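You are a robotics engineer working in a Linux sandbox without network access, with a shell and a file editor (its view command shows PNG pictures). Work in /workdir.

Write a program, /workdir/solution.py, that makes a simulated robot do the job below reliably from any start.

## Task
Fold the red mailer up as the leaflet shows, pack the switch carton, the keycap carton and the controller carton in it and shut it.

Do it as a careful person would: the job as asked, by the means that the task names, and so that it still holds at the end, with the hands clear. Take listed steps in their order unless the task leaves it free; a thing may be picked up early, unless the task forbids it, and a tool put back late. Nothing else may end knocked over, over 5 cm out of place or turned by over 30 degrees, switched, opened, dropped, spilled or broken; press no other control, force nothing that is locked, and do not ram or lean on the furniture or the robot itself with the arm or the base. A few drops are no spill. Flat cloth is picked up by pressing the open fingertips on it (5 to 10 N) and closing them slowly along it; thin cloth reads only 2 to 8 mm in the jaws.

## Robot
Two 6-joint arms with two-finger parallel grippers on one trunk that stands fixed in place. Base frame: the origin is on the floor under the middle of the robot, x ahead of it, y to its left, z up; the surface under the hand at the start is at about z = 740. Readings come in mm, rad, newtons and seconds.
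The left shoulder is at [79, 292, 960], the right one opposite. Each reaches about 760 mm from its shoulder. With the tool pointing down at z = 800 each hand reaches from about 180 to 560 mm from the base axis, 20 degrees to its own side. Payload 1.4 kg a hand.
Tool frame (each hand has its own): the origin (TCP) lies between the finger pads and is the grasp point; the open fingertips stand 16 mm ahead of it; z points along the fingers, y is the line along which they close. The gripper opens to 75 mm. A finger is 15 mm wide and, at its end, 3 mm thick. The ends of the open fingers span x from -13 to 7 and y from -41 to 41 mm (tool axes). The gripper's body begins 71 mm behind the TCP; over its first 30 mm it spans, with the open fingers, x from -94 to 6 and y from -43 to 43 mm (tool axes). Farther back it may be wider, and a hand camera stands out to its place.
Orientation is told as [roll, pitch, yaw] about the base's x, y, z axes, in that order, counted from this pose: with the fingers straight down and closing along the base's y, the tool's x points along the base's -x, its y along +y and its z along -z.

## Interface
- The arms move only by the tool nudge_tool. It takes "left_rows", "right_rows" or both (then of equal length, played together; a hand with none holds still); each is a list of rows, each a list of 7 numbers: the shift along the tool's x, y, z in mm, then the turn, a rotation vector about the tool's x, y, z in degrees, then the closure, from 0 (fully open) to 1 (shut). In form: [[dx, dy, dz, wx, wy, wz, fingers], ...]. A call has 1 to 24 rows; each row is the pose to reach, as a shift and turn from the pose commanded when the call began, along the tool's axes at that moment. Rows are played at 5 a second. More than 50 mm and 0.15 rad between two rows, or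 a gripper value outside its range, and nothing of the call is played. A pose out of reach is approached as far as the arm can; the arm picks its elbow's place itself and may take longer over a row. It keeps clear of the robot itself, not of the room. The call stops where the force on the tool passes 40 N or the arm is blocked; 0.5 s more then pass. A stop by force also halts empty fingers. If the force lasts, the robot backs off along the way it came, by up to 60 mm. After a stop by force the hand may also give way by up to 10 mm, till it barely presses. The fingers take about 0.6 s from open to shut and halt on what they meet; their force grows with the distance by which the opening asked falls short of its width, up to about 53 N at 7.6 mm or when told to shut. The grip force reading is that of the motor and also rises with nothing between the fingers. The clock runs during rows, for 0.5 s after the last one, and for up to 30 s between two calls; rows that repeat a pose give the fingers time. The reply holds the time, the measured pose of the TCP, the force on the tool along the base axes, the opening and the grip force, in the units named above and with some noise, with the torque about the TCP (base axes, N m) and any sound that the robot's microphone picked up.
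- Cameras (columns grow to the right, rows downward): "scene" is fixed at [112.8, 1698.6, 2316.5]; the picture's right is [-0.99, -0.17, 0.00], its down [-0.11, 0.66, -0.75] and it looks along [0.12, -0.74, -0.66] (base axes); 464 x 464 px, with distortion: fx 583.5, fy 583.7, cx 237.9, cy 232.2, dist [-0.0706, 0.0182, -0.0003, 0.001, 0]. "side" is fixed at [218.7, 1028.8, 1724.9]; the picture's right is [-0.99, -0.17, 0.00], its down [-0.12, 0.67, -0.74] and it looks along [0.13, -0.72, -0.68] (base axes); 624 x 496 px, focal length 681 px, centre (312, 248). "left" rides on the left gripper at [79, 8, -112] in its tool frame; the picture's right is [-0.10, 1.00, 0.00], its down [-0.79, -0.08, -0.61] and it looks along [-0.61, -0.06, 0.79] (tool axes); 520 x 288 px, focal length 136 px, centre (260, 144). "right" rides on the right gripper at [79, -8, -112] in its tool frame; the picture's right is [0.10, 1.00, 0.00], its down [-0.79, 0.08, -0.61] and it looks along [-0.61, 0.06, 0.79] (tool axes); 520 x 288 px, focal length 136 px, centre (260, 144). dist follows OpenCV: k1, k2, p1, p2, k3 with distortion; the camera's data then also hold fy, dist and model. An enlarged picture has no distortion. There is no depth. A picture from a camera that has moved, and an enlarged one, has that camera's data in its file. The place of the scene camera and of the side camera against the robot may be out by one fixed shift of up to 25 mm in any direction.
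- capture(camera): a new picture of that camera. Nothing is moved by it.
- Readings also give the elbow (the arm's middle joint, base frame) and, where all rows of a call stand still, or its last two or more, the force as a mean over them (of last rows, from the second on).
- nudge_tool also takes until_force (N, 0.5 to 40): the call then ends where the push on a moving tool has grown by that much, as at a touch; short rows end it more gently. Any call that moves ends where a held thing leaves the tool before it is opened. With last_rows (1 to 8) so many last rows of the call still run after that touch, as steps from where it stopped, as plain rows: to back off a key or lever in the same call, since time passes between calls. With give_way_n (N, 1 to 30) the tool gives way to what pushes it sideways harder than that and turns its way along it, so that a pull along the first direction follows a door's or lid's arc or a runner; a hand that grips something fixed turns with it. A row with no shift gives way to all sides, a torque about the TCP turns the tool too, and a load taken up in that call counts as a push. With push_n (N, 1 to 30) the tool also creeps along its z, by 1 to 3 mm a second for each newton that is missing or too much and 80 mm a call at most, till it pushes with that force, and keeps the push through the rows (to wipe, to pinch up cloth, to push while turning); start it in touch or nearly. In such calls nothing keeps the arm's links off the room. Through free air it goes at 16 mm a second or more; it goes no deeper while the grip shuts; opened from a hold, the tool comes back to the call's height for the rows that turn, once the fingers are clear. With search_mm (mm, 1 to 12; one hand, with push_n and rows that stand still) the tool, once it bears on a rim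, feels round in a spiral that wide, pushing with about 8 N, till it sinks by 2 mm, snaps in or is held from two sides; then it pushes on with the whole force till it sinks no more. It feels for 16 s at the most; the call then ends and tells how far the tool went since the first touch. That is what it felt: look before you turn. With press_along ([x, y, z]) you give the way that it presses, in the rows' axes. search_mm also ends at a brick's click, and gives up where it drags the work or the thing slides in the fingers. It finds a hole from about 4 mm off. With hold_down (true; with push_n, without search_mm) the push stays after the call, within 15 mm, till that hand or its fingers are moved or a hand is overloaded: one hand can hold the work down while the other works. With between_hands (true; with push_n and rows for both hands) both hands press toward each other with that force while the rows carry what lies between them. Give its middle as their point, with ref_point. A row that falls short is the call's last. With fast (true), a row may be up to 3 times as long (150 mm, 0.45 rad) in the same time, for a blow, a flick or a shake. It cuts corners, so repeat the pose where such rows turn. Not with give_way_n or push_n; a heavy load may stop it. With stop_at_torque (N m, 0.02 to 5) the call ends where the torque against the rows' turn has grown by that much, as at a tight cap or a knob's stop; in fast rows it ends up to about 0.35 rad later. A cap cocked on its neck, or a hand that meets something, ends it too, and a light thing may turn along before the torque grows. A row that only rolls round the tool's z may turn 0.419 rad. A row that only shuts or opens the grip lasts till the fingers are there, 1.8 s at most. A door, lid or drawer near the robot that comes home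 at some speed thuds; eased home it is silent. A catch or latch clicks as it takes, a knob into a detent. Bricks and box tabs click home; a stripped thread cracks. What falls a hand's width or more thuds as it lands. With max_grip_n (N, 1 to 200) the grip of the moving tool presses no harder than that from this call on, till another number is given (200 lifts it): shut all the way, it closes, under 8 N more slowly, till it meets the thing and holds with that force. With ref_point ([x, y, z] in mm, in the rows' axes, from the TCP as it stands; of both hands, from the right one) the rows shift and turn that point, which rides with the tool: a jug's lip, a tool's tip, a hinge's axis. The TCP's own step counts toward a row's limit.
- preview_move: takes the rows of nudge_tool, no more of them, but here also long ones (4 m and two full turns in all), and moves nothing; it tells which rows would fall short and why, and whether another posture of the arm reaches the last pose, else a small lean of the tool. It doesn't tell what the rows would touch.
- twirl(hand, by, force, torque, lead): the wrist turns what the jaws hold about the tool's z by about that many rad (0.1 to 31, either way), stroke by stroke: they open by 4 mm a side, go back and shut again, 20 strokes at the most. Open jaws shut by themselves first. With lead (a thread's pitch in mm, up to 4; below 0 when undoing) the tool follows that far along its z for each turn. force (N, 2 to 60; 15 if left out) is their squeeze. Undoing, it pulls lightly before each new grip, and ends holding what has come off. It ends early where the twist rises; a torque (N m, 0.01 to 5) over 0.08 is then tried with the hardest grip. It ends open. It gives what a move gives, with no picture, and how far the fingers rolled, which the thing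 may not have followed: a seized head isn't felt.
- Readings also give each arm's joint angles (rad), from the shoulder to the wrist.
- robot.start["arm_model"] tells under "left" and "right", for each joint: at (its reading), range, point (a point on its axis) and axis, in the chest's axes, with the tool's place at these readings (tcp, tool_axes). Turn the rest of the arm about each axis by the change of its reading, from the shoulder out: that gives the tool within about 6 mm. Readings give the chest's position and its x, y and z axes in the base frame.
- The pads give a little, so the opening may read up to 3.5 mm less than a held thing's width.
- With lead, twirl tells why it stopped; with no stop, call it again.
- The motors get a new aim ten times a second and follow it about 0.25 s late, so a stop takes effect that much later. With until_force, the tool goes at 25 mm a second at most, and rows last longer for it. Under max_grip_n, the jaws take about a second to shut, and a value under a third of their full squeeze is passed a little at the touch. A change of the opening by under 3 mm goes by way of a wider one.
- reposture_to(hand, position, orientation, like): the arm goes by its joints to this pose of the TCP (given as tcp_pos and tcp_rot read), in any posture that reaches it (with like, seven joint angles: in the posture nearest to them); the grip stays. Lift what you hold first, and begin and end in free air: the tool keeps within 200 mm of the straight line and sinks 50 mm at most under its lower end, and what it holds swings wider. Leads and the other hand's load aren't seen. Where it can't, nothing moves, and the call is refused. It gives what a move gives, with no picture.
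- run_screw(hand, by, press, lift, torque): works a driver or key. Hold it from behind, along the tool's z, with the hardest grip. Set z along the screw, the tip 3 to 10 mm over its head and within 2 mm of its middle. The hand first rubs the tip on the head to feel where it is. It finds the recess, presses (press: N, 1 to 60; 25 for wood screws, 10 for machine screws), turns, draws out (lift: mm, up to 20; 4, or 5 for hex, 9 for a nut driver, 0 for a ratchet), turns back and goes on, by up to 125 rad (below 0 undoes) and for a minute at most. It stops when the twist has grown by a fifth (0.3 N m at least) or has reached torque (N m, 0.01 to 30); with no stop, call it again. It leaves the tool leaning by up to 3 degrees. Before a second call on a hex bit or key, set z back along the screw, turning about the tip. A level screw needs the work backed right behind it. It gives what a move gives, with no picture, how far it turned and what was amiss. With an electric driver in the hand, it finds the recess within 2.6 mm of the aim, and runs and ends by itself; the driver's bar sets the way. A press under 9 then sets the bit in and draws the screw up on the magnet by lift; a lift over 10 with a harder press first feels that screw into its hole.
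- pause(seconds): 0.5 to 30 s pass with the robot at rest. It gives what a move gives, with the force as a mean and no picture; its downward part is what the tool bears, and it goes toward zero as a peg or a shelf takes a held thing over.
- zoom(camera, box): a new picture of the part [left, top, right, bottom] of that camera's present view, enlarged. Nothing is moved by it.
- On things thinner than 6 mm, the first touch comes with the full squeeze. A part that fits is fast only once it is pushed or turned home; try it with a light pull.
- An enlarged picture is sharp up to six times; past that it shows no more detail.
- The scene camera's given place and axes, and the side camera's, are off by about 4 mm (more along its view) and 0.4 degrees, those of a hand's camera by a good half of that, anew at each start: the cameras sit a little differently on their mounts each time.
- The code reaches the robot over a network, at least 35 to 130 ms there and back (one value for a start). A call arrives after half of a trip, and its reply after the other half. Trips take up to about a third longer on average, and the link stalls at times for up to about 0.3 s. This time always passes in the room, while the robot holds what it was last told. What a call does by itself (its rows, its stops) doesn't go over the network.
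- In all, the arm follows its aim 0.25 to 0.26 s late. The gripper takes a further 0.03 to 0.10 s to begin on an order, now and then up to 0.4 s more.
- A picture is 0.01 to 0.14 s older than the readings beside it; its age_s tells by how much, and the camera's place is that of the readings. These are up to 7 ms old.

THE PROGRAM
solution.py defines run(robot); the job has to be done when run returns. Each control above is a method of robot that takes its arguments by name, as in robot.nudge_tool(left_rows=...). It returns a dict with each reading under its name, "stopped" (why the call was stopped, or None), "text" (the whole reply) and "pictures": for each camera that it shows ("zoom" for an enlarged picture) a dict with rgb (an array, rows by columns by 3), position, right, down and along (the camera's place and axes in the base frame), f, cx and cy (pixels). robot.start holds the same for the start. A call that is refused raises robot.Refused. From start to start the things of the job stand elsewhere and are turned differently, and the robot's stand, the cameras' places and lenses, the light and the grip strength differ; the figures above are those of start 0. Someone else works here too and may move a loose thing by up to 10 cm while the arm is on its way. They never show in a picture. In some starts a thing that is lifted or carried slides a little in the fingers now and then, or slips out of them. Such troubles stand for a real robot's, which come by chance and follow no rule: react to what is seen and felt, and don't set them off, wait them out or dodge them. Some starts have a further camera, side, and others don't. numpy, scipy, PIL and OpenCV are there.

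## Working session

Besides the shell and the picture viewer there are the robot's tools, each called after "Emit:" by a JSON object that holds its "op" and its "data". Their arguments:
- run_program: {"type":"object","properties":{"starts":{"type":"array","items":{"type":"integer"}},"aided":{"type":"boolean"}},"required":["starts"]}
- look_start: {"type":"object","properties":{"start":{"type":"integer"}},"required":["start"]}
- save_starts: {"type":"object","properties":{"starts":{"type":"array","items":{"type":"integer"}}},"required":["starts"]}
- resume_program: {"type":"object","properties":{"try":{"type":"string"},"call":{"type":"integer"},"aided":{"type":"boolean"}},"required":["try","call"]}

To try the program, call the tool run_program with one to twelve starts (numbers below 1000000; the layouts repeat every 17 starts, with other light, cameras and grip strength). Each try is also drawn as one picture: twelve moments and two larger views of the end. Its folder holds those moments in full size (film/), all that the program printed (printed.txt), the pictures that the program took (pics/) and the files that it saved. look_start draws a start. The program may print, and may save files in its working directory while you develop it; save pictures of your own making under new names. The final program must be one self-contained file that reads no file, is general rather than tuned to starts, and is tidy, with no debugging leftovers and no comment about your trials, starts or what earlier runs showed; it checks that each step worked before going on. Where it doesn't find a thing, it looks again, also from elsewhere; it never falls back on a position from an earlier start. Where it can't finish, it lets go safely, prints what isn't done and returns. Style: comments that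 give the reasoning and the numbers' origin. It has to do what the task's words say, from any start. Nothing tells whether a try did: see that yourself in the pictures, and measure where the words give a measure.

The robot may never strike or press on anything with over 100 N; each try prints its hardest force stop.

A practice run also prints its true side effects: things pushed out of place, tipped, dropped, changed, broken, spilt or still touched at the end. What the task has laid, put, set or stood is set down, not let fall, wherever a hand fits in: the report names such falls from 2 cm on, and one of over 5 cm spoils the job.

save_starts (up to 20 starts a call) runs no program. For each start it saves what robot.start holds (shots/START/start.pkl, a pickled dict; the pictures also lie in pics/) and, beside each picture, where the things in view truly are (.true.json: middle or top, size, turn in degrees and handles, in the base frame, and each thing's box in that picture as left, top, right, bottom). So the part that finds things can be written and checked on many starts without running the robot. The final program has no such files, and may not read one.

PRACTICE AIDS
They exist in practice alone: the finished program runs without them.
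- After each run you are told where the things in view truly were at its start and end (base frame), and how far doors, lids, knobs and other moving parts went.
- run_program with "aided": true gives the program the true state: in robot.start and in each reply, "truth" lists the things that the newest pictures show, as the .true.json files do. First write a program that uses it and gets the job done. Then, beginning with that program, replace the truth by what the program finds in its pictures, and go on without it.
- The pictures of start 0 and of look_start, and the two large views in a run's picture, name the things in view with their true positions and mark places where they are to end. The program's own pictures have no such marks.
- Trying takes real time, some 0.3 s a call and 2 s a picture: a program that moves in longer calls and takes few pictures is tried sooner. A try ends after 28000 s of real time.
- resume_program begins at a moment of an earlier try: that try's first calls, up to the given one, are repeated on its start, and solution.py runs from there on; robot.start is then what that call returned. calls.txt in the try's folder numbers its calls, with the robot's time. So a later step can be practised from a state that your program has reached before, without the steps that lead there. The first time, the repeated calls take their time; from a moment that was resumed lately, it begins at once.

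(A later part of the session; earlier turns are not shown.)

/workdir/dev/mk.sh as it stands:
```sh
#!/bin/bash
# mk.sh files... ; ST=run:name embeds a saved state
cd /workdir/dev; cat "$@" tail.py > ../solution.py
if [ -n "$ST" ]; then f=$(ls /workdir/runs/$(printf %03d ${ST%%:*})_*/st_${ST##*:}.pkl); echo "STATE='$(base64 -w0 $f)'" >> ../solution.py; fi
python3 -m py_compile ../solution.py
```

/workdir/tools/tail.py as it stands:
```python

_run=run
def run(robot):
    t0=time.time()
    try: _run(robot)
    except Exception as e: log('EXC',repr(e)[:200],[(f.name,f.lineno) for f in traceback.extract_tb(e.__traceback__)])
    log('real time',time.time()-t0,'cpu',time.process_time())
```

Emit:
{"op": "run_program", "data": {"starts": [19,39,40,41,42,44,46,49], "aided": true}}

```text
start 19: the program ran to its end; ended at 660 s after 337 calls; force stops 0; side effects: none; picture: runs/093_start19/film.png
truly, at the start (base frame, mm): red mailer middle [439.0, 47.0, 741.0], turned -107.0 degrees; switch carton middle [582.0, 276.0, 749.0], turned 173.0 degrees; red mailer inside top [443.0, 46.0, 743.0], turned -107.0 degrees; keycap carton middle [680.0, -217.0, 748.0], turned -28.0 degrees; controller carton middle [452.0, -271.0, 748.0], turned 31.0 degrees; red mailer front wall middle [362.0, 71.0, 741.0], turned to 0.0 degrees (shut 90.0, open 0.0); red mailer left front ear middle [397.0, 178.0, 741.0], turned to -0.0 degrees (shut 90.0, open 0.0); red mailer left outer wall middle [475.0, 164.0, 741.0], turned to -0.0 degrees (shut 90.0, open 0.0); red mailer right front ear middle [330.0, -37.0, 741.0], turned to -0.0 degrees (shut 90.0, open 0.0); red mailer left wall top middle [485.0, 195.0, 741.0], turned to -0.0 degrees (shut 90.0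, open 0.0); red mailer left inner wall middle [494.0, 225.0, 741.0], turned to -0.0 degrees (shut 90.0, open 0.0); red mailer right outer wall middle [402.0, -70.0, 741.0], turned to -0.0 degrees (shut 90.0, open 0.0); red mailer left back ear middle [548.0, 131.0, 741.0], turned to 0.0 degrees (shut 90.0, open 0.0); red mailer back wall middle [516.0, 23.0, 741.0], turned to -0.0 degrees (shut 90.0, open 0.0); red mailer right wall top middle [393.0, -101.0, 741.0], turned to -0.0 degrees (shut 90.0, open 0.0); red mailer right inner wall middle [383.0, -131.0, 741.0], turned to -0.0 degrees (shut 90.0, open 0.0)
truly, at the end (base frame, mm): red mailer middle [418.0, -6.0, 741.0], turned -88.0 degrees; switch carton middle [417.0, 44.0, 752.0], turned -178.0 degrees; keycap carton middle [419.0, -58.0, 751.0], turned 5.0 degrees; controller carton middle [417.0, -4.0, 751.0], turned 3.0 degrees; red mailer left wall top middle [415.0, 84.0, 800.0], turned to 87.4 degrees (shut 90.0, open 0.0); red mailer right wall top middle [421.0, -97.0, 799.0], turned to 92.7 degrees (shut 90.0, open 0.0); red mailer left outer wall middle [415.0, 87.0, 771.0], turned to 89.5 degrees (shut 90.0, open 0.0); red mailer right front ear middle [390.0, -98.0, 771.0], turned to 89.4 degrees (shut 90.0, open 0.0); red mailer left front ear middle [383.0, 82.0, 771.0], turned to 89.4 degrees (shut 90.0, open 0.0); red mailer right outer wall middle [421.0, -100.0, 771.0], turned to 89.5 degrees (shut 90.0, open 0.0); red mailer left inner wall middle [415.0, 80.0, 772.0], turned to 91.8 degrees (shut 90.0, open 0.0); red mailer left lid wing middle [416.0, 76.0, 776.0], turned to 88.9 degrees (shut 90.0, open 0.0); red mailer left back ear middle [443.0, 85.0, 769.0], turned to 89.4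 degrees (shut 90.0, open 0.0); red mailer right inner wall middle [421.0, -93.0, 771.0], turned to 87.0 degrees (shut 90.0, open 0.0); red mailer lid middle [418.0, -6.0, 797.0], turned to 91.3 degrees (shut 90.0, open 0.0); red mailer front wall middle [364.0, -8.0, 770.0], turned to 84.5 degrees (shut 90.0, open 0.0)
truly, parts that move: red mailer front wall turns from 90 (shut) to 0 (open) degrees: 0 at the start, 0 to 140 on the way, 84.5 at the end; red mailer left front ear turns from 90 (shut) to 0 (open) degrees: -0 at the start, -10.8 to 150.8 on the way, 89.4 at the end; red mailer left outer wall turns from 90 (shut) to 0 (open) degrees: -0 at the start, -0.1 to 90.4 on the way, 89.5 at the end; red mailer right front ear turns from 90 (shut) to 0 (open) degrees: -0 at the start, -10.8 to 148.4 on the way, 89.4 at the end; red mailer left wall top turns from 90 (shut) to 0 (open) degrees: -0 at the start, -0.2 to 93.2 on the way, 87.4 at the end; red mailer left inner wall turns from 90 (shut) to 0 (open) degrees: -0 at the start, -0.1 to 111.2 on the way, 91.8 at the end; red mailer right outer wall turns from 90 (shut) to 0 (open) degrees: -0 at the start, -0.1 to 90.4 on the way, 89.5 at the end; red mailer left back ear turns from 90 (shut) to 0 (open) degrees: 0 at the start, -6.2 to 142.2 on the way, 89.4 at the end
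The mailer is folded, packed and shut.

start 39: the program ran to its end; ended at 616 s after 309 calls; force stops 0; side effects: none; picture: runs/093_start39/film.png
truly, at the start (base frame, mm): red mailer middle [402.0, -94.0, 741.0], turned -83.0 degrees; switch carton middle [464.0, 201.0, 749.0], turned 40.0 degrees; red mailer inside top [406.0, -93.0, 743.0], turned -83.0 degrees; keycap carton middle [483.0, -429.0, 748.0], turned 98.0 degrees; controller carton middle [359.0, -440.0, 748.0], turned 160.0 degrees; red mailer left front ear middle [310.0, 8.0, 741.0], turned to -0.0 degrees (shut 90.0, open 0.0); red mailer right front ear middle [338.0, -215.0, 741.0], turned to -0.0 degrees (shut 90.0, open 0.0); red mailer left wall top middle [383.0, 60.0, 741.0], turned to -0.0 degrees (shut 90.0, open 0.0); red mailer left outer wall middle [387.0, 28.0, 741.0], turned to -0.0 degrees (shut 90.0, open 0.0); red mailer left inner wall middle [379.0, 91.0, 741.0], turned to -0.0 degrees (shut 90.0, open 0.0); red mailer front wall middle [323.0, -104.0, 741.0], turned to 0.0 degrees (shut 90.0, open 0.0); red mailer right wall top middle [422.0, -247.0, 741.0], turned to -0.0 degrees (shut 90.0, open 0.0); red mailer right outer wall middle [418.0, -215.0, 741.0], turned to -0.0 degrees (shut 90.0, open 0.0); red mailer right inner wall middle [426.0, -279.0, 741.0], turned to -0.0 degrees (shut 90.0, open 0.0); red mailer left back ear middle [467.0, 28.0, 741.0], turned to 0.0 degrees (shut 90.0, open 0.0); red mailer right back ear middle [495.0, -195.0, 741.0], turned to 0.0 degrees (shut 90.0, open 0.0)
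truly, at the end (base frame, mm): red mailer middle [445.0, 1.0, 741.0], turned -89.0 degrees; switch carton middle [443.0, 54.0, 752.0], turned 1.0 degrees; red mailer inside top [449.0, 1.0, 743.0], turned -89.0 degrees; keycap carton middle [449.0, -50.0, 751.0], turned -178.0 degrees; controller carton middle [445.0, 3.0, 751.0], turned -179.0 degrees; red mailer right wall top middle [447.0, -89.0, 799.0], turned to 93.6 degrees (shut 90.0, open 0.0); red mailer left wall top middle [444.0, 92.0, 800.0], turned to 86.2 degrees (shut 90.0, open 0.0); red mailer right front ear middle [415.0, -89.0, 771.0], turned to 89.4 degrees (shut 90.0, open 0.0); red mailer right outer wall middle [447.0, -92.0, 771.0], turned to 89.6 degrees (shut 90.0, open 0.0); red mailer left front ear middle [412.0, 91.0, 771.0], turned to 89.4 degrees (shut 90.0, open 0.0); red mailer left outer wall middle [444.0, 95.0, 771.0], turned to 89.5 degrees (shut 90.0, open 0.0); red mailer right inner wall middle [447.0, -86.0, 771.0], turned to 86.7 degrees (shut 90.0, open 0.0); red mailer left inner wall middle [444.0, 88.0, 772.0], turned to 93.0 degrees (shut 90.0, open 0.0); red mailer left lid wing middle [445.0, 84.0, 776.0], turned to 88.9 degrees (shut 90.0, open 0.0); red mailer left back ear middle [472.0, 92.0, 769.0], turned to 89.4 degrees (shut 90.0, open 0.0); red mailer lid middle [446.0, 1.0, 797.0], turned to 91.3 degrees (shut 90.0, open 0.0)
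truly, parts that move: red mailer left front ear turns from 90 (shut) to 0 (open) degrees: -0 at the start, -11.1 to 151.2 on the way, 89.4 at the end; red mailer right front ear turns from 90 (shut) to 0 (open) degrees: -0 at the start, -11.1 to 146.5 on the way, 89.4 at the end; red mailer left wall top turns from 90 (shut) to 0 (open) degrees: -0 at the start, -0.2 to 93.3 on the way, 86.2 at the end; red mailer left outer wall turns from 90 (shut) to 0 (open) degrees: -0 at the start, -0.1 to 90.4 on the way, 89.5 at the end; red mailer left inner wall turns from 90 (shut) to 0 (open) degrees: -0 at the start, -0 to 106 on the way, 93 at the end; red mailer front wall turns from 90 (shut) to 0 (open) degrees: 0 at the start, 0 to 140.1 on the way, 84.7 at the end; red mailer right wall top turns from 90 (shut) to 0 (open) degrees: -0 at the start, -0.2 to 93.6 on the way, 93.6 at the end; red mailer right outer wall turns from 90 (shut) to 0 (open) degrees: -0 at the start, -0 to 90.4 on the way, 89.6 at the end
The mailer is folded, packed and shut.

start 40: the program ran to its end; ended at 600 s after 308 calls; force stops 0; side effects: none; picture: runs/093_start40/film.png
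truly, at the start (base frame, mm): red mailer middle [267.0, -15.0, 741.0], turned -90.0 degrees; switch carton middle [481.0, 258.0, 749.0], turned 28.0 degrees; red mailer inside top [271.0, -15.0, 743.0], turned -90.0 degrees; keycap carton middle [305.0, -359.0, 748.0], turned 104.0 degrees; controller carton middle [474.0, -413.0, 748.0], turned -112.0 degrees; red mailer right inner wall middle [267.0, -202.0, 741.0], turned to -0.0 degrees (shut 90.0, open 0.0); red mailer left outer wall middle [268.0, 107.0, 741.0], turned to -0.0 degrees (shut 90.0, open 0.0); red mailer right wall top middle [267.0, -170.0, 741.0], turned to -0.0 degrees (shut 90.0, open 0.0); red mailer back wall middle [348.0, -16.0, 741.0], turned to -0.0 degrees (shut 90.0, open 0.0); red mailer front wall middle [187.0, -15.0, 741.0], turned to 0.0 degrees (shut 90.0, open 0.0); red mailer left back ear middle [347.0, 97.0, 741.0], turned to 0.0 degrees (shut 90.0, open 0.0); red mailer left front ear middle [189.0, 97.0, 741.0], turned to -0.0 degrees (shut 90.0, open 0.0); red mailer left wall top middle [268.0, 139.0, 741.0], turned to -0.0 degrees (shut 90.0, open 0.0); red mailer right back ear middle [346.0, -128.0, 741.0], turned to 0.0 degrees (shut 90.0, open 0.0); red mailer right outer wall middle [267.0, -138.0, 741.0], turned to -0.0 degrees (shut 90.0, open 0.0); red mailer left inner wall middle [268.0, 171.0, 741.0], turned to -0.0 degrees (shut 90.0, open 0.0)
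truly, at the end (base frame, mm): red mailer middle [436.0, 3.0, 741.0], turned -88.0 degrees; switch carton middle [434.0, 55.0, 752.0], turned 2.0 degrees; red mailer inside top [440.0, 3.0, 743.0], turned -88.0 degrees; controller carton middle [433.0, 4.0, 751.0], turned -178.0 degrees; red mailer right wall top middle [438.0, -87.0, 799.0], turned to 93.4 degrees (shut 90.0, open 0.0); red mailer left wall top middle [433.0, 93.0, 800.0], turned to 85.3 degrees (shut 90.0, open 0.0); red mailer right front ear middle [407.0, -88.0, 771.0], turned to 89.4 degrees (shut 90.0, open 0.0); red mailer right outer wall middle [439.0, -90.0, 771.0], turned to 89.6 degrees (shut 90.0, open 0.0); red mailer left outer wall middle [433.0, 97.0, 771.0], turned to 89.5 degrees (shut 90.0, open 0.0); red mailer left front ear middle [402.0, 92.0, 771.0], turned to 89.4 degrees (shut 90.0, open 0.0); red mailer right lid wing middle [439.0, -80.0, 776.0], turned to 87.9 degrees (shut 90.0, open 0.0); red mailer right inner wall middle [438.0, -84.0, 771.0], turned to 86.8 degrees (shut 90.0, open 0.0); red mailer left inner wall middle [433.0, 90.0, 772.0], turned to 93.9 degrees (shut 90.0, open 0.0); red mailer left lid wing middle [434.0, 86.0, 776.0], turned to 88.9 degrees (shut 90.0, open 0.0); red mailer left back ear middle [461.0, 94.0, 769.0], turned to 89.5 degrees (shut 90.0, open 0.0); red mailer right back ear middle [467.0, -86.0, 769.0], turned to 89.5 degrees (shut 90.0, open 0.0)
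truly, parts that move: red mailer right inner wall turns from 90 (shut) to 0 (open) degrees: -0 at the start, -0 to 111.7 on the way, 86.8 at the end; red mailer left outer wall turns from 90 (shut) to 0 (open) degrees: -0 at the start, -0.1 to 90.4 on the way, 89.5 at the end; red mailer right wall top turns from 90 (shut) to 0 (open) degrees: -0 at the start, -0.2 to 93.9 on the way, 93.4 at the end; red mailer back wall turns from 90 (shut) to 0 (open) degrees: -0 at the start, -0 to 91.3 on the way, 91.3 at the end; red mailer front wall turns from 90 (shut) to 0 (open) degrees: 0 at the start, 0 to 140.8 on the way, 84.7 at the end; red mailer left back ear turns from 90 (shut) to 0 (open) degrees: 0 at the start, -6.7 to 139.1 on the way, 89.5 at the end; red mailer left front ear turns from 90 (shut) to 0 (open) degrees: -0 at the start, -12.6 to 150.9 on the way, 89.4 at the end; red mailer left wall top turns from 90 (shut) to 0 (open) degrees: -0 at the start, -0.2 to 95 on the way, 85.3 at the end
The mailer is folded, packed and shut.

start 41: the program ran to its end; ended at 660 s after 331 calls; force stops 0; side effects: none; picture: runs/093_start41/film.png
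truly, at the start (base frame, mm): red mailer middle [390.0, -100.0, 741.0], turned 30.0 degrees; switch carton middle [564.0, 121.0, 749.0], turned -76.0 degrees; red mailer inside top [388.0, -97.0, 743.0], turned 30.0 degrees; keycap carton middle [475.0, -419.0, 748.0], turned -166.0 degrees; controller carton middle [343.0, -302.0, 748.0], turned -64.0 degrees; red mailer left front ear middle [331.0, -224.0, 741.0], turned to -0.0 degrees (shut 90.0, open 0.0); red mailer lid middle [311.0, 39.0, 741.0], turned to -0.0 degrees (shut 90.0, open 0.0); red mailer left lid wing middle [221.0, -12.0, 741.0], turned to 0.0 degrees (shut 90.0, open 0.0); red mailer back wall middle [350.0, -30.0, 741.0], turned to -0.0 degrees (shut 90.0, open 0.0); red mailer left back ear middle [253.0, -87.0, 741.0], turned to 0.0 degrees (shut 90.0, open 0.0); red mailer tuck flap middle [274.0, 104.0, 741.0], turned to -0.0 degrees (shut 90.0, open 0.0); red mailer left wall top middle [255.0, -177.0, 741.0], turned to -0.0 degrees (shut 90.0, open 0.0); red mailer left outer wall middle [283.0, -161.0, 741.0], turned to -0.0 degrees (shut 90.0, open 0.0); red mailer left inner wall middle [228.0, -192.0, 741.0], turned to -0.0 degrees (shut 90.0, open 0.0); red mailer front wall middle [429.0, -170.0, 741.0], turned to 0.0 degrees (shut 90.0, open 0.0); red mailer right lid wing middle [401.0, 90.0, 741.0], turned to 0.0 degrees (shut 90.0, open 0.0)
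truly, at the end (base frame, mm): red mailer middle [432.0, -9.0, 741.0], turned -90.0 degrees; switch carton middle [432.0, 45.0, 752.0], turned -1.0 degrees; red mailer inside top [436.0, -9.0, 743.0], turned -90.0 degrees; keycap carton middle [428.0, -60.0, 751.0], turned -179.0 degrees; controller carton middle [431.0, -8.0, 751.0], turned 1.0 degrees; red mailer left wall top middle [433.0, 81.0, 800.0], turned to 86.4 degrees (shut 90.0, open 0.0); red mailer right wall top middle [432.0, -99.0, 799.0], turned to 92.1 degrees (shut 90.0, open 0.0); red mailer left outer wall middle [433.0, 85.0, 771.0], turned to 89.5 degrees (shut 90.0, open 0.0); red mailer left front ear middle [401.0, 82.0, 771.0], turned to 89.4 degrees (shut 90.0, open 0.0); red mailer right front ear middle [400.0, -99.0, 771.0], turned to 89.4 degrees (shut 90.0, open 0.0); red mailer right outer wall middle [432.0, -102.0, 771.0], turned to 89.5 degrees (shut 90.0, open 0.0); red mailer left inner wall middle [433.0, 78.0, 772.0], turned to 92.9 degrees (shut 90.0, open 0.0); red mailer left lid wing middle [434.0, 74.0, 776.0], turned to 88.9 degrees (shut 90.0, open 0.0); red mailer right inner wall middle [432.0, -95.0, 771.0], turned to 87.8 degrees (shut 90.0, open 0.0); red mailer right lid wing middle [433.0, -91.0, 776.0], turned to 88.2 degrees (shut 90.0, open 0.0); red mailer left back ear middle [461.0, 81.0, 769.0], turned to 89.4 degrees (shut 90.0, open 0.0)
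truly, parts that move: red mailer left front ear turns from 90 (shut) to 0 (open) degrees: -0 at the start, -9.4 to 151.9 on the way, 89.4 at the end; red mailer lid turns from 90 (shut) to 0 (open) degrees: -0 at the start, -1.8 to 91.4 on the way, 91.4 at the end; red mailer left lid wing turns from 90 (shut) to 0 (open) degrees: 0 at the start, -0.8 to 91 on the way, 88.9 at the end; red mailer back wall turns from 90 (shut) to 0 (open) degrees: -0 at the start, -0 to 91.3 on the way, 91.3 at the end; red mailer left back ear turns from 90 (shut) to 0 (open) degrees: 0 at the start, -7 to 140.8 on the way, 89.4 at the end; red mailer tuck flap turns from 90 (shut) to 0 (open) degrees: -0 at the start, -1.2 to 110.8 on the way, 88 at the end; red mailer left wall top turns from 90 (shut) to 0 (open) degrees: -0 at the start, -0.2 to 91.8 on the way, 86.4 at the end; red mailer left outer wall turns from 90 (shut) to 0 (open) degrees: -0 at the start, -0.1 to 90.4 on the way, 89.5 at the end
The mailer is folded, packed and shut.

start 42: the program ran to its end; ended at 617 s after 308 calls; force stops 0; side effects: none; picture: runs/093_start42/film.png
truly, at the start (base frame, mm): red mailer middle [336.0, 47.0, 741.0], turned -117.0 degrees; switch carton middle [546.0, 211.0, 749.0], turned -101.0 degrees; red mailer inside top [340.0, 45.0, 743.0], turned -117.0 degrees; keycap carton middle [482.0, -353.0, 748.0], turned -162.0 degrees; controller carton middle [521.0, -196.0, 748.0], turned 172.0 degrees; red mailer right lid wing middle [433.0, -117.0, 741.0], turned to 0.0 degrees (shut 90.0, open 0.0); red mailer right back ear middle [356.0, -89.0, 741.0], turned to 0.0 degrees (shut 90.0, open 0.0); red mailer right inner wall middle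 [253.0, -120.0, 741.0], turned to -0.0 degrees (shut 90.0, open 0.0); red mailer right wall top middle [267.0, -92.0, 741.0], turned to -0.0 degrees (shut 90.0, open 0.0); red mailer front wall middle [265.0, 83.0, 741.0], turned to 0.0 degrees (shut 90.0, open 0.0); red mailer right outer wall middle [281.0, -63.0, 741.0], turned to -0.0 degrees (shut 90.0, open 0.0); red mailer left front ear middle [316.0, 183.0, 741.0], turned to -0.0 degrees (shut 90.0, open 0.0); red mailer right front ear middle [215.0, -18.0, 741.0], turned to -0.0 degrees (shut 90.0, open 0.0); red mailer left outer wall middle [392.0, 156.0, 741.0], turned to -0.0 degrees (shut 90.0, open 0.0); red mailer left wall top middle [406.0, 185.0, 741.0], turned to -0.0 degrees (shut 90.0, open 0.0); red mailer lid middle [479.0, -25.0, 741.0], turned to -0.0 degrees (shut 90.0, open 0.0)
truly, at the end (base frame, mm): red mailer middle [450.0, 3.0, 741.0], turned -89.0 degrees; switch carton middle [448.0, 56.0, 752.0], turned -179.0 degrees; red mailer inside top [454.0, 3.0, 743.0], turned -89.0 degrees; keycap carton middle [448.0, -51.0, 751.0], turned -177.0 degrees; controller carton middle [448.0, 3.0, 751.0], turned -178.0 degrees; red mailer right wall top middle [452.0, -88.0, 799.0], turned to 90.4 degrees (shut 90.0, open 0.0); red mailer left wall top middle [447.0, 93.0, 800.0], turned to 85.6 degrees (shut 90.0, open 0.0); red mailer right outer wall middle [452.0, -91.0, 771.0], turned to 89.6 degrees (shut 90.0, open 0.0); red mailer right front ear middle [420.0, -88.0, 771.0], turned to 89.4 degrees (shut 90.0, open 0.0); red mailer left outer wall middle [447.0, 96.0, 771.0], turned to 89.5 degrees (shut 90.0, open 0.0); red mailer left front ear middle [415.0, 92.0, 771.0],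 turned to 89.4 degrees (shut 90.0, open 0.0); red mailer right inner wall middle [452.0, -84.0, 771.0], turned to 90.0 degrees (shut 90.0, open 0.0); red mailer right lid wing middle [452.0, -80.0, 776.0], turned to 87.7 degrees (shut 90.0, open 0.0); red mailer left inner wall middle [447.0, 89.0, 772.0], turned to 93.6 degrees (shut 90.0, open 0.0); red mailer left lid wing middle [449.0, 85.0, 776.0], turned to 88.9 degrees (shut 90.0, open 0.0); red mailer left back ear middle [476.0, 93.0, 769.0], turned to 89.5 degrees (shut 90.0, open 0.0)
truly, parts that move: red mailer right lid wing turns from 90 (shut) to 0 (open) degrees: 0 at the start, -0.9 to 91.7 on the way, 87.7 at the end; red mailer right back ear turns from 90 (shut) to 0 (open) degrees: 0 at the start, -6.6 to 144.5 on the way, 89.5 at the end; red mailer right inner wall turns from 90 (shut) to 0 (open) degrees: -0 at the start, -0 to 111.1 on the way, 90 at the end; red mailer right wall top turns from 90 (shut) to 0 (open) degrees: -0 at the start, -0.2 to 91.1 on the way, 90.4 at the end; red mailer front wall turns from 90 (shut) to 0 (open) degrees: 0 at the start, 0 to 141.1 on the way, 83.8 at the end; red mailer right outer wall turns from 90 (shut) to 0 (open) degrees: -0 at the start, -0 to 90.4 on the way, 89.6 at the end; red mailer left front ear turns from 90 (shut) to 0 (open) degrees: -0 at the start, -13.1 to 147.9 on the way, 89.4 at the end; red mailer right front ear turns from 90 (shut) to 0 (open) degrees: -0 at the start, -13.1 to 145.8 on the way, 89.4 at the end
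The mailer is folded, packed and shut.

start 44: the program ran to its end; ended at 663 s after 339 calls; force stops 0; side effects: none; picture: runs/093_start44/film.png
truly, at the start (base frame, mm): red mailer middle [297.0, -37.0, 741.0], turned -95.0 degrees; switch carton middle [447.0, 299.0, 749.0], turned 53.0 degrees; red mailer inside top [301.0, -38.0, 743.0], turned -95.0 degrees; keycap carton middle [494.0, -269.0, 748.0], turned 56.0 degrees; controller carton middle [220.0, -316.0, 748.0], turned 38.0 degrees; red mailer left outer wall middle [308.0, 85.0, 741.0], turned to -0.0 degrees (shut 90.0, open 0.0); red mailer left front ear middle [229.0, 82.0, 741.0], turned to -0.0 degrees (shut 90.0, open 0.0); red mailer right outer wall middle [285.0, -159.0, 741.0], turned to -0.0 degrees (shut 90.0, open 0.0); red mailer right wall top middle [282.0, -192.0, 741.0], turned to -0.0 degrees (shut 90.0, open 0.0); red mailer left wall top middle [311.0, 117.0, 741.0], turned to -0.0 degrees (shut 90.0, open 0.0); red mailer right inner wall middle [279.0, -223.0, 741.0], turned to -0.0 degrees (shut 90.0, open 0.0); red mailer right front ear middle [207.0, -142.0, 741.0], turned to -0.0 degrees (shut 90.0, open 0.0); red mailer left inner wall middle [314.0, 148.0, 741.0], turned to -0.0 degrees (shut 90.0, open 0.0); red mailer right back ear middle [365.0, -157.0, 741.0], turned to 0.0 degrees (shut 90.0, open 0.0); red mailer front wall middle [217.0, -30.0, 741.0], turned to 0.0 degrees (shut 90.0, open 0.0); red mailer left back ear middle [386.0, 67.0, 741.0], turned to 0.0 degrees (shut 90.0, open 0.0)
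truly, at the end (base frame, mm): red mailer middle [442.0, -10.0, 741.0], turned -91.0 degrees; switch carton middle [445.0, 43.0, 752.0], turned -3.0 degrees; red mailer inside top [446.0, -10.0, 743.0], turned -91.0 degrees; keycap carton middle [438.0, -64.0, 751.0], turned 1.0 degrees; controller carton middle [440.0, -9.0, 751.0], turned 0.0 degrees; red mailer left wall top middle [444.0, 80.0, 800.0], turned to 87.2 degrees (shut 90.0, open 0.0); red mailer right wall top middle [441.0, -100.0, 799.0], turned to 93.1 degrees (shut 90.0, open 0.0); red mailer left front ear middle [413.0, 81.0, 771.0], turned to 89.4 degrees (shut 90.0, open 0.0); red mailer left outer wall middle [444.0, 83.0, 771.0], turned to 89.5 degrees (shut 90.0, open 0.0); red mailer right front ear middle [409.0, -100.0, 771.0], turned to 89.4 degrees (shut 90.0, open 0.0); red mailer right outer wall middle [440.0, -104.0, 771.0], turned to 89.6 degrees (shut 90.0, open 0.0); red mailer left inner wall middle [444.0, 76.0, 772.0], turned to 92.1 degrees (shut 90.0, open 0.0); red mailer left lid wing middle [445.0, 72.0, 776.0], turned to 88.9 degrees (shut 90.0, open 0.0); red mailer right inner wall middle [441.0, -97.0, 771.0], turned to 87.3 degrees (shut 90.0, open 0.0); red mailer right lid wing middle [442.0, -93.0, 776.0], turned to 87.7 degrees (shut 90.0, open 0.0); red mailer left back ear middle [473.0, 79.0, 769.0], turned to 89.4 degrees (shut 90.0, open 0.0)
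truly, parts that move: red mailer left outer wall turns from 90 (shut) to 0 (open) degrees: -0 at the start, -0.1 to 90.4 on the way, 89.5 at the end; red mailer left front ear turns from 90 (shut) to 0 (open) degrees: -0 at the start, -9.9 to 148.5 on the way, 89.4 at the end; red mailer right outer wall turns from 90 (shut) to 0 (open) degrees: -0 at the start, -0 to 90.4 on the way, 89.6 at the end; red mailer right wall top turns from 90 (shut) to 0 (open) degrees: -0 at the start, -0.2 to 93.2 on the way, 93.1 at the end; red mailer left wall top turns from 90 (shut) to 0 (open) degrees: -0 at the start, -0.2 to 92.6 on the way, 87.2 at the end; red mailer right inner wall turns from 90 (shut) to 0 (open) degrees: -0 at the start, -0 to 110.9 on the way, 87.3 at the end; red mailer right front ear turns from 90 (shut) to 0 (open) degrees: -0 at the start, -9.9 to 149.5 on the way, 89.4 at the end; red mailer left inner wall turns from 90 (shut) to 0 (open) degrees: -0 at the start, -0.1 to 108.1 on the way, 92.1 at the end
While trying to shut the lid: stopped in row 1 (left hand): the held thing left the tool; the commanded pose is now the measured one
The mailer is folded, packed and shut.

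start 46: the program ran to its end; ended at 648 s after 340 calls; force stops 0; side effects: none; picture: runs/093_start46/film.png
truly, at the start (base frame, mm): red mailer middle [363.0, 6.0, 741.0], turned -132.0 degrees; switch carton middle [469.0, 347.0, 749.0], turned -4.0 degrees; red mailer inside top [366.0, 3.0, 743.0], turned -132.0 degrees; keycap carton middle [483.0, -300.0, 748.0], turned -73.0 degrees; controller carton middle [387.0, -328.0, 748.0], turned -169.0 degrees; red mailer front wall middle [304.0, 60.0, 741.0], turned to 0.0 degrees (shut 90.0, open 0.0); red mailer right back ear middle [346.0, -131.0, 741.0], turned to 0.0 degrees (shut 90.0, open 0.0); red mailer right lid wing middle [412.0, -178.0, 741.0], turned to 0.0 degrees (shut 90.0, open 0.0); red mailer left front ear middle [381.0, 142.0, 741.0], turned to -0.0 degrees (shut 90.0, open 0.0); red mailer right wall top middle [259.0, -109.0, 741.0], turned to -0.0 degrees (shut 90.0, open 0.0); red mailer left outer wall middle [446.0, 96.0, 741.0], turned to -0.0 degrees (shut 90.0, open 0.0); red mailer right outer wall middle [281.0, -85.0, 741.0], turned to -0.0 degrees (shut 90.0, open 0.0); red mailer right inner wall middle [238.0, -132.0, 741.0], turned to -0.0 degrees (shut 90.0, open 0.0); red mailer left wall top middle [468.0, 120.0, 741.0], turned to -0.0 degrees (shut 90.0, open 0.0); red mailer lid middle [481.0, -102.0, 741.0], turned to -0.0 degrees (shut 90.0, open 0.0); red mailer right front ear middle [229.0, -24.0, 741.0], turned to -0.0 degrees (shut 90.0, open 0.0)
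truly, at the end (base frame, mm): red mailer middle [452.0, 0.0, 741.0], turned -88.0 degrees; switch carton middle [454.0, 53.0, 752.0], turned 0.0 degrees; red mailer inside top [456.0, 0.0, 743.0], turned -88.0 degrees; keycap carton middle [457.0, -53.0, 751.0], turned 3.0 degrees; controller carton middle [455.0, -2.0, 751.0], turned -178.0 degrees; red mailer left wall top middle [450.0, 90.0, 800.0], turned to 86.0 degrees (shut 90.0, open 0.0); red mailer right wall top middle [455.0, -90.0, 800.0], turned to 86.5 degrees (shut 90.0, open 0.0); red mailer right front ear middle [422.0, -91.0, 772.0], turned to 89.4 degrees (shut 90.0, open 0.0); red mailer left front ear middle [417.0, 89.0, 772.0], turned to 89.4 degrees (shut 90.0, open 0.0); red mailer left outer wall middle [450.0, 93.0, 771.0], turned to 89.5 degrees (shut 90.0, open 0.0); red mailer right outer wall middle [455.0, -94.0, 771.0], turned to 89.5 degrees (shut 90.0, open 0.0); red mailer left inner wall middle [450.0, 86.0, 772.0], turned to 93.3 degrees (shut 90.0, open 0.0); red mailer right inner wall middle [455.0, -87.0, 772.0], turned to 93.5 degrees (shut 90.0, open 0.0); red mailer left lid wing middle [451.0, 82.0, 776.0], turned to 88.9 degrees (shut 90.0, open 0.0); red mailer right lid wing middle [455.0, -83.0, 776.0], turned to 88.2 degrees (shut 90.0, open 0.0); red mailer left back ear middle [478.0, 91.0, 769.0], turned to 89.4 degrees (shut 90.0, open 0.0)
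truly, parts that move: red mailer front wall turns from 90 (shut) to 0 (open) degrees: 0 at the start, 0 to 140.8 on the way, 83.2 at the end; red mailer right back ear turns from 90 (shut) to 0 (open) degrees: 0 at the start, -6.7 to 140.1 on the way, 89.5 at the end; red mailer right lid wing turns from 90 (shut) to 0 (open) degrees: 0 at the start, -1.2 to 90.4 on the way, 88.2 at the end; red mailer left front ear turns from 90 (shut) to 0 (open) degrees: -0 at the start, -12.4 to 149.3 on the way, 89.4 at the end; red mailer right wall top turns from 90 (shut) to 0 (open) degrees: -0 at the start, -0.2 to 92.4 on the way, 86.5 at the end; red mailer left outer wall turns from 90 (shut) to 0 (open) degrees: -0 at the start, -0.1 to 90.4 on the way, 89.5 at the end; red mailer right outer wall turns from 90 (shut) to 0 (open) degrees: -0 at the start, -0.1 to 90.4 on the way, 89.5 at the end; red mailer right inner wall turns from 90 (shut) to 0 (open) degrees: -0 at the start, -0 to 103.7 on the way, 93.5 at the end
While trying to shut the lid: stopped in row 1 (left hand): the held thing left the tool; the commanded pose is now the measured one
The mailer is folded, packed and shut.

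start 49: the program ran to its end; ended at 629 s after 315 calls; force stops 0; side effects: none; picture: runs/093_start49/film.png
truly, at the start (base frame, mm): red mailer middle [411.0, 97.0, 741.0], turned -89.0 degrees; switch carton middle [637.0, 331.0, 749.0], turned -59.0 degrees; red mailer inside top [415.0, 97.0, 743.0], turned -89.0 degrees; keycap carton middle [496.0, -133.0, 748.0], turned 67.0 degrees; controller carton middle [586.0, -184.0, 748.0], turned 20.0 degrees; red mailer right front ear middle [334.0, -18.0, 741.0], turned to -0.0 degrees (shut 90.0, open 0.0); red mailer right inner wall middle [415.0, -90.0, 741.0], turned to -0.0 degrees (shut 90.0, open 0.0); red mailer right wall top middle [415.0, -58.0, 741.0], turned to -0.0 degrees (shut 90.0, open 0.0); red mailer right outer wall middle [414.0, -26.0, 741.0], turned to -0.0 degrees (shut 90.0, open 0.0); red mailer front wall middle [331.0, 95.0, 741.0], turned to 0.0 degrees (shut 90.0, open 0.0); red mailer left front ear middle [329.0, 207.0, 741.0], turned to -0.0 degrees (shut 90.0, open 0.0); red mailer right back ear middle [493.0, -14.0, 741.0], turned to 0.0 degrees (shut 90.0, open 0.0); red mailer left outer wall middle [408.0, 219.0, 741.0], turned to -0.0 degrees (shut 90.0, open 0.0); red mailer left wall top middle [407.0, 252.0, 741.0], turned to -0.0 degrees (shut 90.0, open 0.0); red mailer left inner wall middle [406.0, 283.0, 741.0], turned to -0.0 degrees (shut 90.0, open 0.0); red mailer back wall middle [491.0, 99.0, 741.0], turned to -0.0 degrees (shut 90.0, open 0.0)
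truly, at the end (base frame, mm): red mailer middle [444.0, 2.0, 741.0], turned -87.0 degrees; switch carton middle [443.0, 55.0, 752.0], turned 2.0 degrees; red mailer inside top [448.0, 2.0, 743.0], turned -87.0 degrees; keycap carton middle [445.0, -51.0, 751.0], turned 4.0 degrees; controller carton middle [441.0, 2.0, 751.0], turned 4.0 degrees; red mailer left wall top middle [439.0, 92.0, 800.0], turned to 85.9 degrees (shut 90.0, open 0.0); red mailer right wall top middle [448.0, -88.0, 799.0], turned to 93.5 degrees (shut 90.0, open 0.0); red mailer right front ear middle [416.0, -90.0, 771.0], turned to 89.4 degrees (shut 90.0, open 0.0); red mailer left outer wall middle [439.0, 95.0, 771.0], turned to 89.5 degrees (shut 90.0, open 0.0); red mailer right outer wall middle [448.0, -91.0, 771.0], turned to 89.6 degrees (shut 90.0, open 0.0); red mailer left front ear middle [408.0, 90.0, 771.0], turned to 89.4 degrees (shut 90.0, open 0.0); red mailer left inner wall middle [439.0, 88.0, 772.0], turned to 93.3 degrees (shut 90.0, open 0.0); red mailer left lid wing middle [441.0, 84.0, 776.0], turned to 88.9 degrees (shut 90.0, open 0.0); red mailer right lid wing middle [449.0, -81.0, 776.0], turned to 87.7 degrees (shut 90.0, open 0.0); red mailer right inner wall middle [448.0, -85.0, 771.0], turned to 86.9 degrees (shut 90.0, open 0.0); red mailer left back ear middle [468.0, 93.0, 769.0], turned to 89.4 degrees (shut 90.0, open 0.0)
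truly, parts that move: red mailer right front ear turns from 90 (shut) to 0 (open) degrees: -0 at the start, -12 to 150.1 on the way, 89.4 at the end; red mailer right inner wall turns from 90 (shut) to 0 (open) degrees: -0 at the start, -0 to 107.6 on the way, 86.9 at the end; red mailer right wall top turns from 90 (shut) to 0 (open) degrees: -0 at the start, -0.2 to 93.6 on the way, 93.5 at the end; red mailer right outer wall turns from 90 (shut) to 0 (open) degrees: -0 at the start, -0 to 90.4 on the way, 89.6 at the end; red mailer front wall turns from 90 (shut) to 0 (open) degrees: 0 at the start, 0 to 140.6 on the way, 84.6 at the end; red mailer left front ear turns from 90 (shut) to 0 (open) degrees: -0 at the start, -12 to 147.8 on the way, 89.4 at the end; red mailer right back ear turns from 90 (shut) to 0 (open) degrees: 0 at the start, -7 to 143.7 on the way, 89.5 at the end; red mailer left outer wall turns from 90 (shut) to 0 (open) degrees: -0 at the start, -0.1 to 90.4 on the way, 89.5 at the end
The mailer is folded, packed and shut.
```

```bash
cd /workdir; ls; wc -l src/*; cat tools/mk.sh; cat tools/lg.sh; ls tries | tail -20
```

```text
__pycache__
dev
ortho0.py
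pics
runs
shots
solution.py
src
start0
tools
  116 src/a_base.py
  278 src/b_arm.py
   79 src/c_model.py
  166 src/d_see.py
  101 src/e_cal.py
  141 src/f_look.py
  210 src/g_cartons.py
  277 src/h_tray.py
   50 src/i_pack.py
  119 src/j_lid.py
   91 src/k_main.py
 1628 total
#!/bin/bash
# mk.sh [experiment.py [run:state ...]] ; no argument: the final program
cd /workdir
if [ -z "$1" ]; then cat src/*.py > solution.py; else
cat src/*.py tools/hooks.py tools/trace.py tools/$1 tools/tail.py > solution.py; shift
if [ -n "$1" ]; then s=""; for a in "$@"; do s="$s $(base64 -w0 runs/${a%%:*}/st_${a##*:}.pkl)"; done; echo "STATE='$s'" >> solution.py; fi; fi
python3 -m py_compile solution.py
#!/bin/bash
# lg.sh run [from-step]
D=/workdir/runs/$1; [ -d $D ] || D="$D*"; for d in $D; do echo "#### $(basename $d)"; awk -v s="${2:-0}" 's==0||f{print} $0~"= st "s" "{f=1}' $d/log.txt | grep -v "^park\|^shift_mailer  c\|real time\|^withdraw\|^put_back\|!! call [0-9]* stopped" | sed 's/ the commanded pose is now the measured one//; s/None \[//; s/Trouble(//; s/ (the readings are from.*//; s/the force on the tool passed its limit at//; s/ err [-0-9. ]*|//; s/ [lr][ti]=[0-9/?-]*//g; s/ t[0-9]* / /' | awk '/^   = st/{printf " [st%s]",$3; next} /^look/{sub(/^look +/,""); printf " > %s",$0; next} /heard/{printf " <%s %s>",$3,$5; next} {printf "\n%s",$0}' | tr -d "']" | cut -c1-${W:-200}; echo; donels: cannot access 'tries': No such file or directory
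```

```bash
cd /workdir; W=330 tools/lg.sh 093 15
```

```text
#### 093_start19

lead_wings_in  c314  > c317 [0.005 @422 2 -86 lid=34/33? tuck=39/40? lw=85/86 rw=84/86 [st16
shut_lid  c334  > c337 [0.006 @423 3 -86 lid=92/91? tuck=85/88? lw=85/89 rw=84/88 [st17

#### 093_start39

lead_wings_in  c286  > c289 [0.004 @444 1 -89 lid=39/39? tuck=39/40? lw=88/87 rw=89/87 [st16
shut_lid  c306  > c309 [0.005 @444 2 -89 lid=95/91? tuck=84/88? lw=88/89 rw=89/88 [st17

#### 093_start40

lead_wings_in  c285  > c288 [0.003 @440 2 -88 lid=35/34? tuck=39/40? lw=85/86 rw=86/86 [st16
shut_lid  c305  > c308 [0.005 @439 2 -88 lid=94/91? tuck=84/88? lw=85/89 rw=86/88 [st17

#### 093_start41

lead_wings_in  c308  > c311 [0.003 @440 -1 -89 lid=43/41? tuck=38/40? lw=85/88 rw=94/88 [st16
shut_lid  c328  > c331 [0.005 @441 1 -89 lid=93/91? tuck=85/88? lw=85/89 rw=94/88 [st17

#### 093_start42

lead_wings_in  c285  > c288 [0.005 @430 4 -88 lid=39/38? tuck=43/44? lw=85/87 rw=91/87 [st16
shut_lid  c305  > c308 [0.005 @430 2 -89 lid=94/91? tuck=84/88? lw=85/89 rw=91/88 [st17

#### 093_start44

lead_wings_in  c280  > c283 [0.003 @438 2 -88 lid=28/27? tuck=44/46? lw=83/82 rw=83/82
lead_wings_in  c296  > c299 [0.003 @437 3 -86 lid=40/40? tuck=38/38? lw=86/87 rw=92/87 [st16
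XX shut_lid  call 308 stopped in row 1 (left hand): the held thing left the tool;) > c319 [0.003 @446 3 -89 lid=45/43? tuck=57/58? lw=88/88 rw=97/88
shut_lid  c336  > c339 [0.005 @447 3 -89 lid=95/91? tuck=84/88? lw=88/89 rw=97/88 [st17

#### 093_start46

lead_wings_in  c297  > c300 [0.004 @433 -3 -88 lid=40/39? tuck=39/40? lw=87/87 rw=88/87 [st16
XX shut_lid  call 309 stopped in row 1 (left hand): the held thing left the tool;) > c320 [0.003 @442 -4 -89 lid=44/42? tuck=59/60? lw=91/88 rw=93/88
shut_lid  c337  > c340 [0.005 @442 -4 -89 lid=98/91? tuck=82/88? lw=91/89 rw=93/88 [st17

#### 093_start49

lead_wings_in  c292  > c295 [0.003 @436 2 -87 lid=42/42? tuck=40/40? lw=88/88 rw=91/88 [st16
shut_lid  c312  > c315 [0.005 @436 3 -87 lid=93/91? tuck=84/88? lw=88/89 rw=91/88 [st17
```

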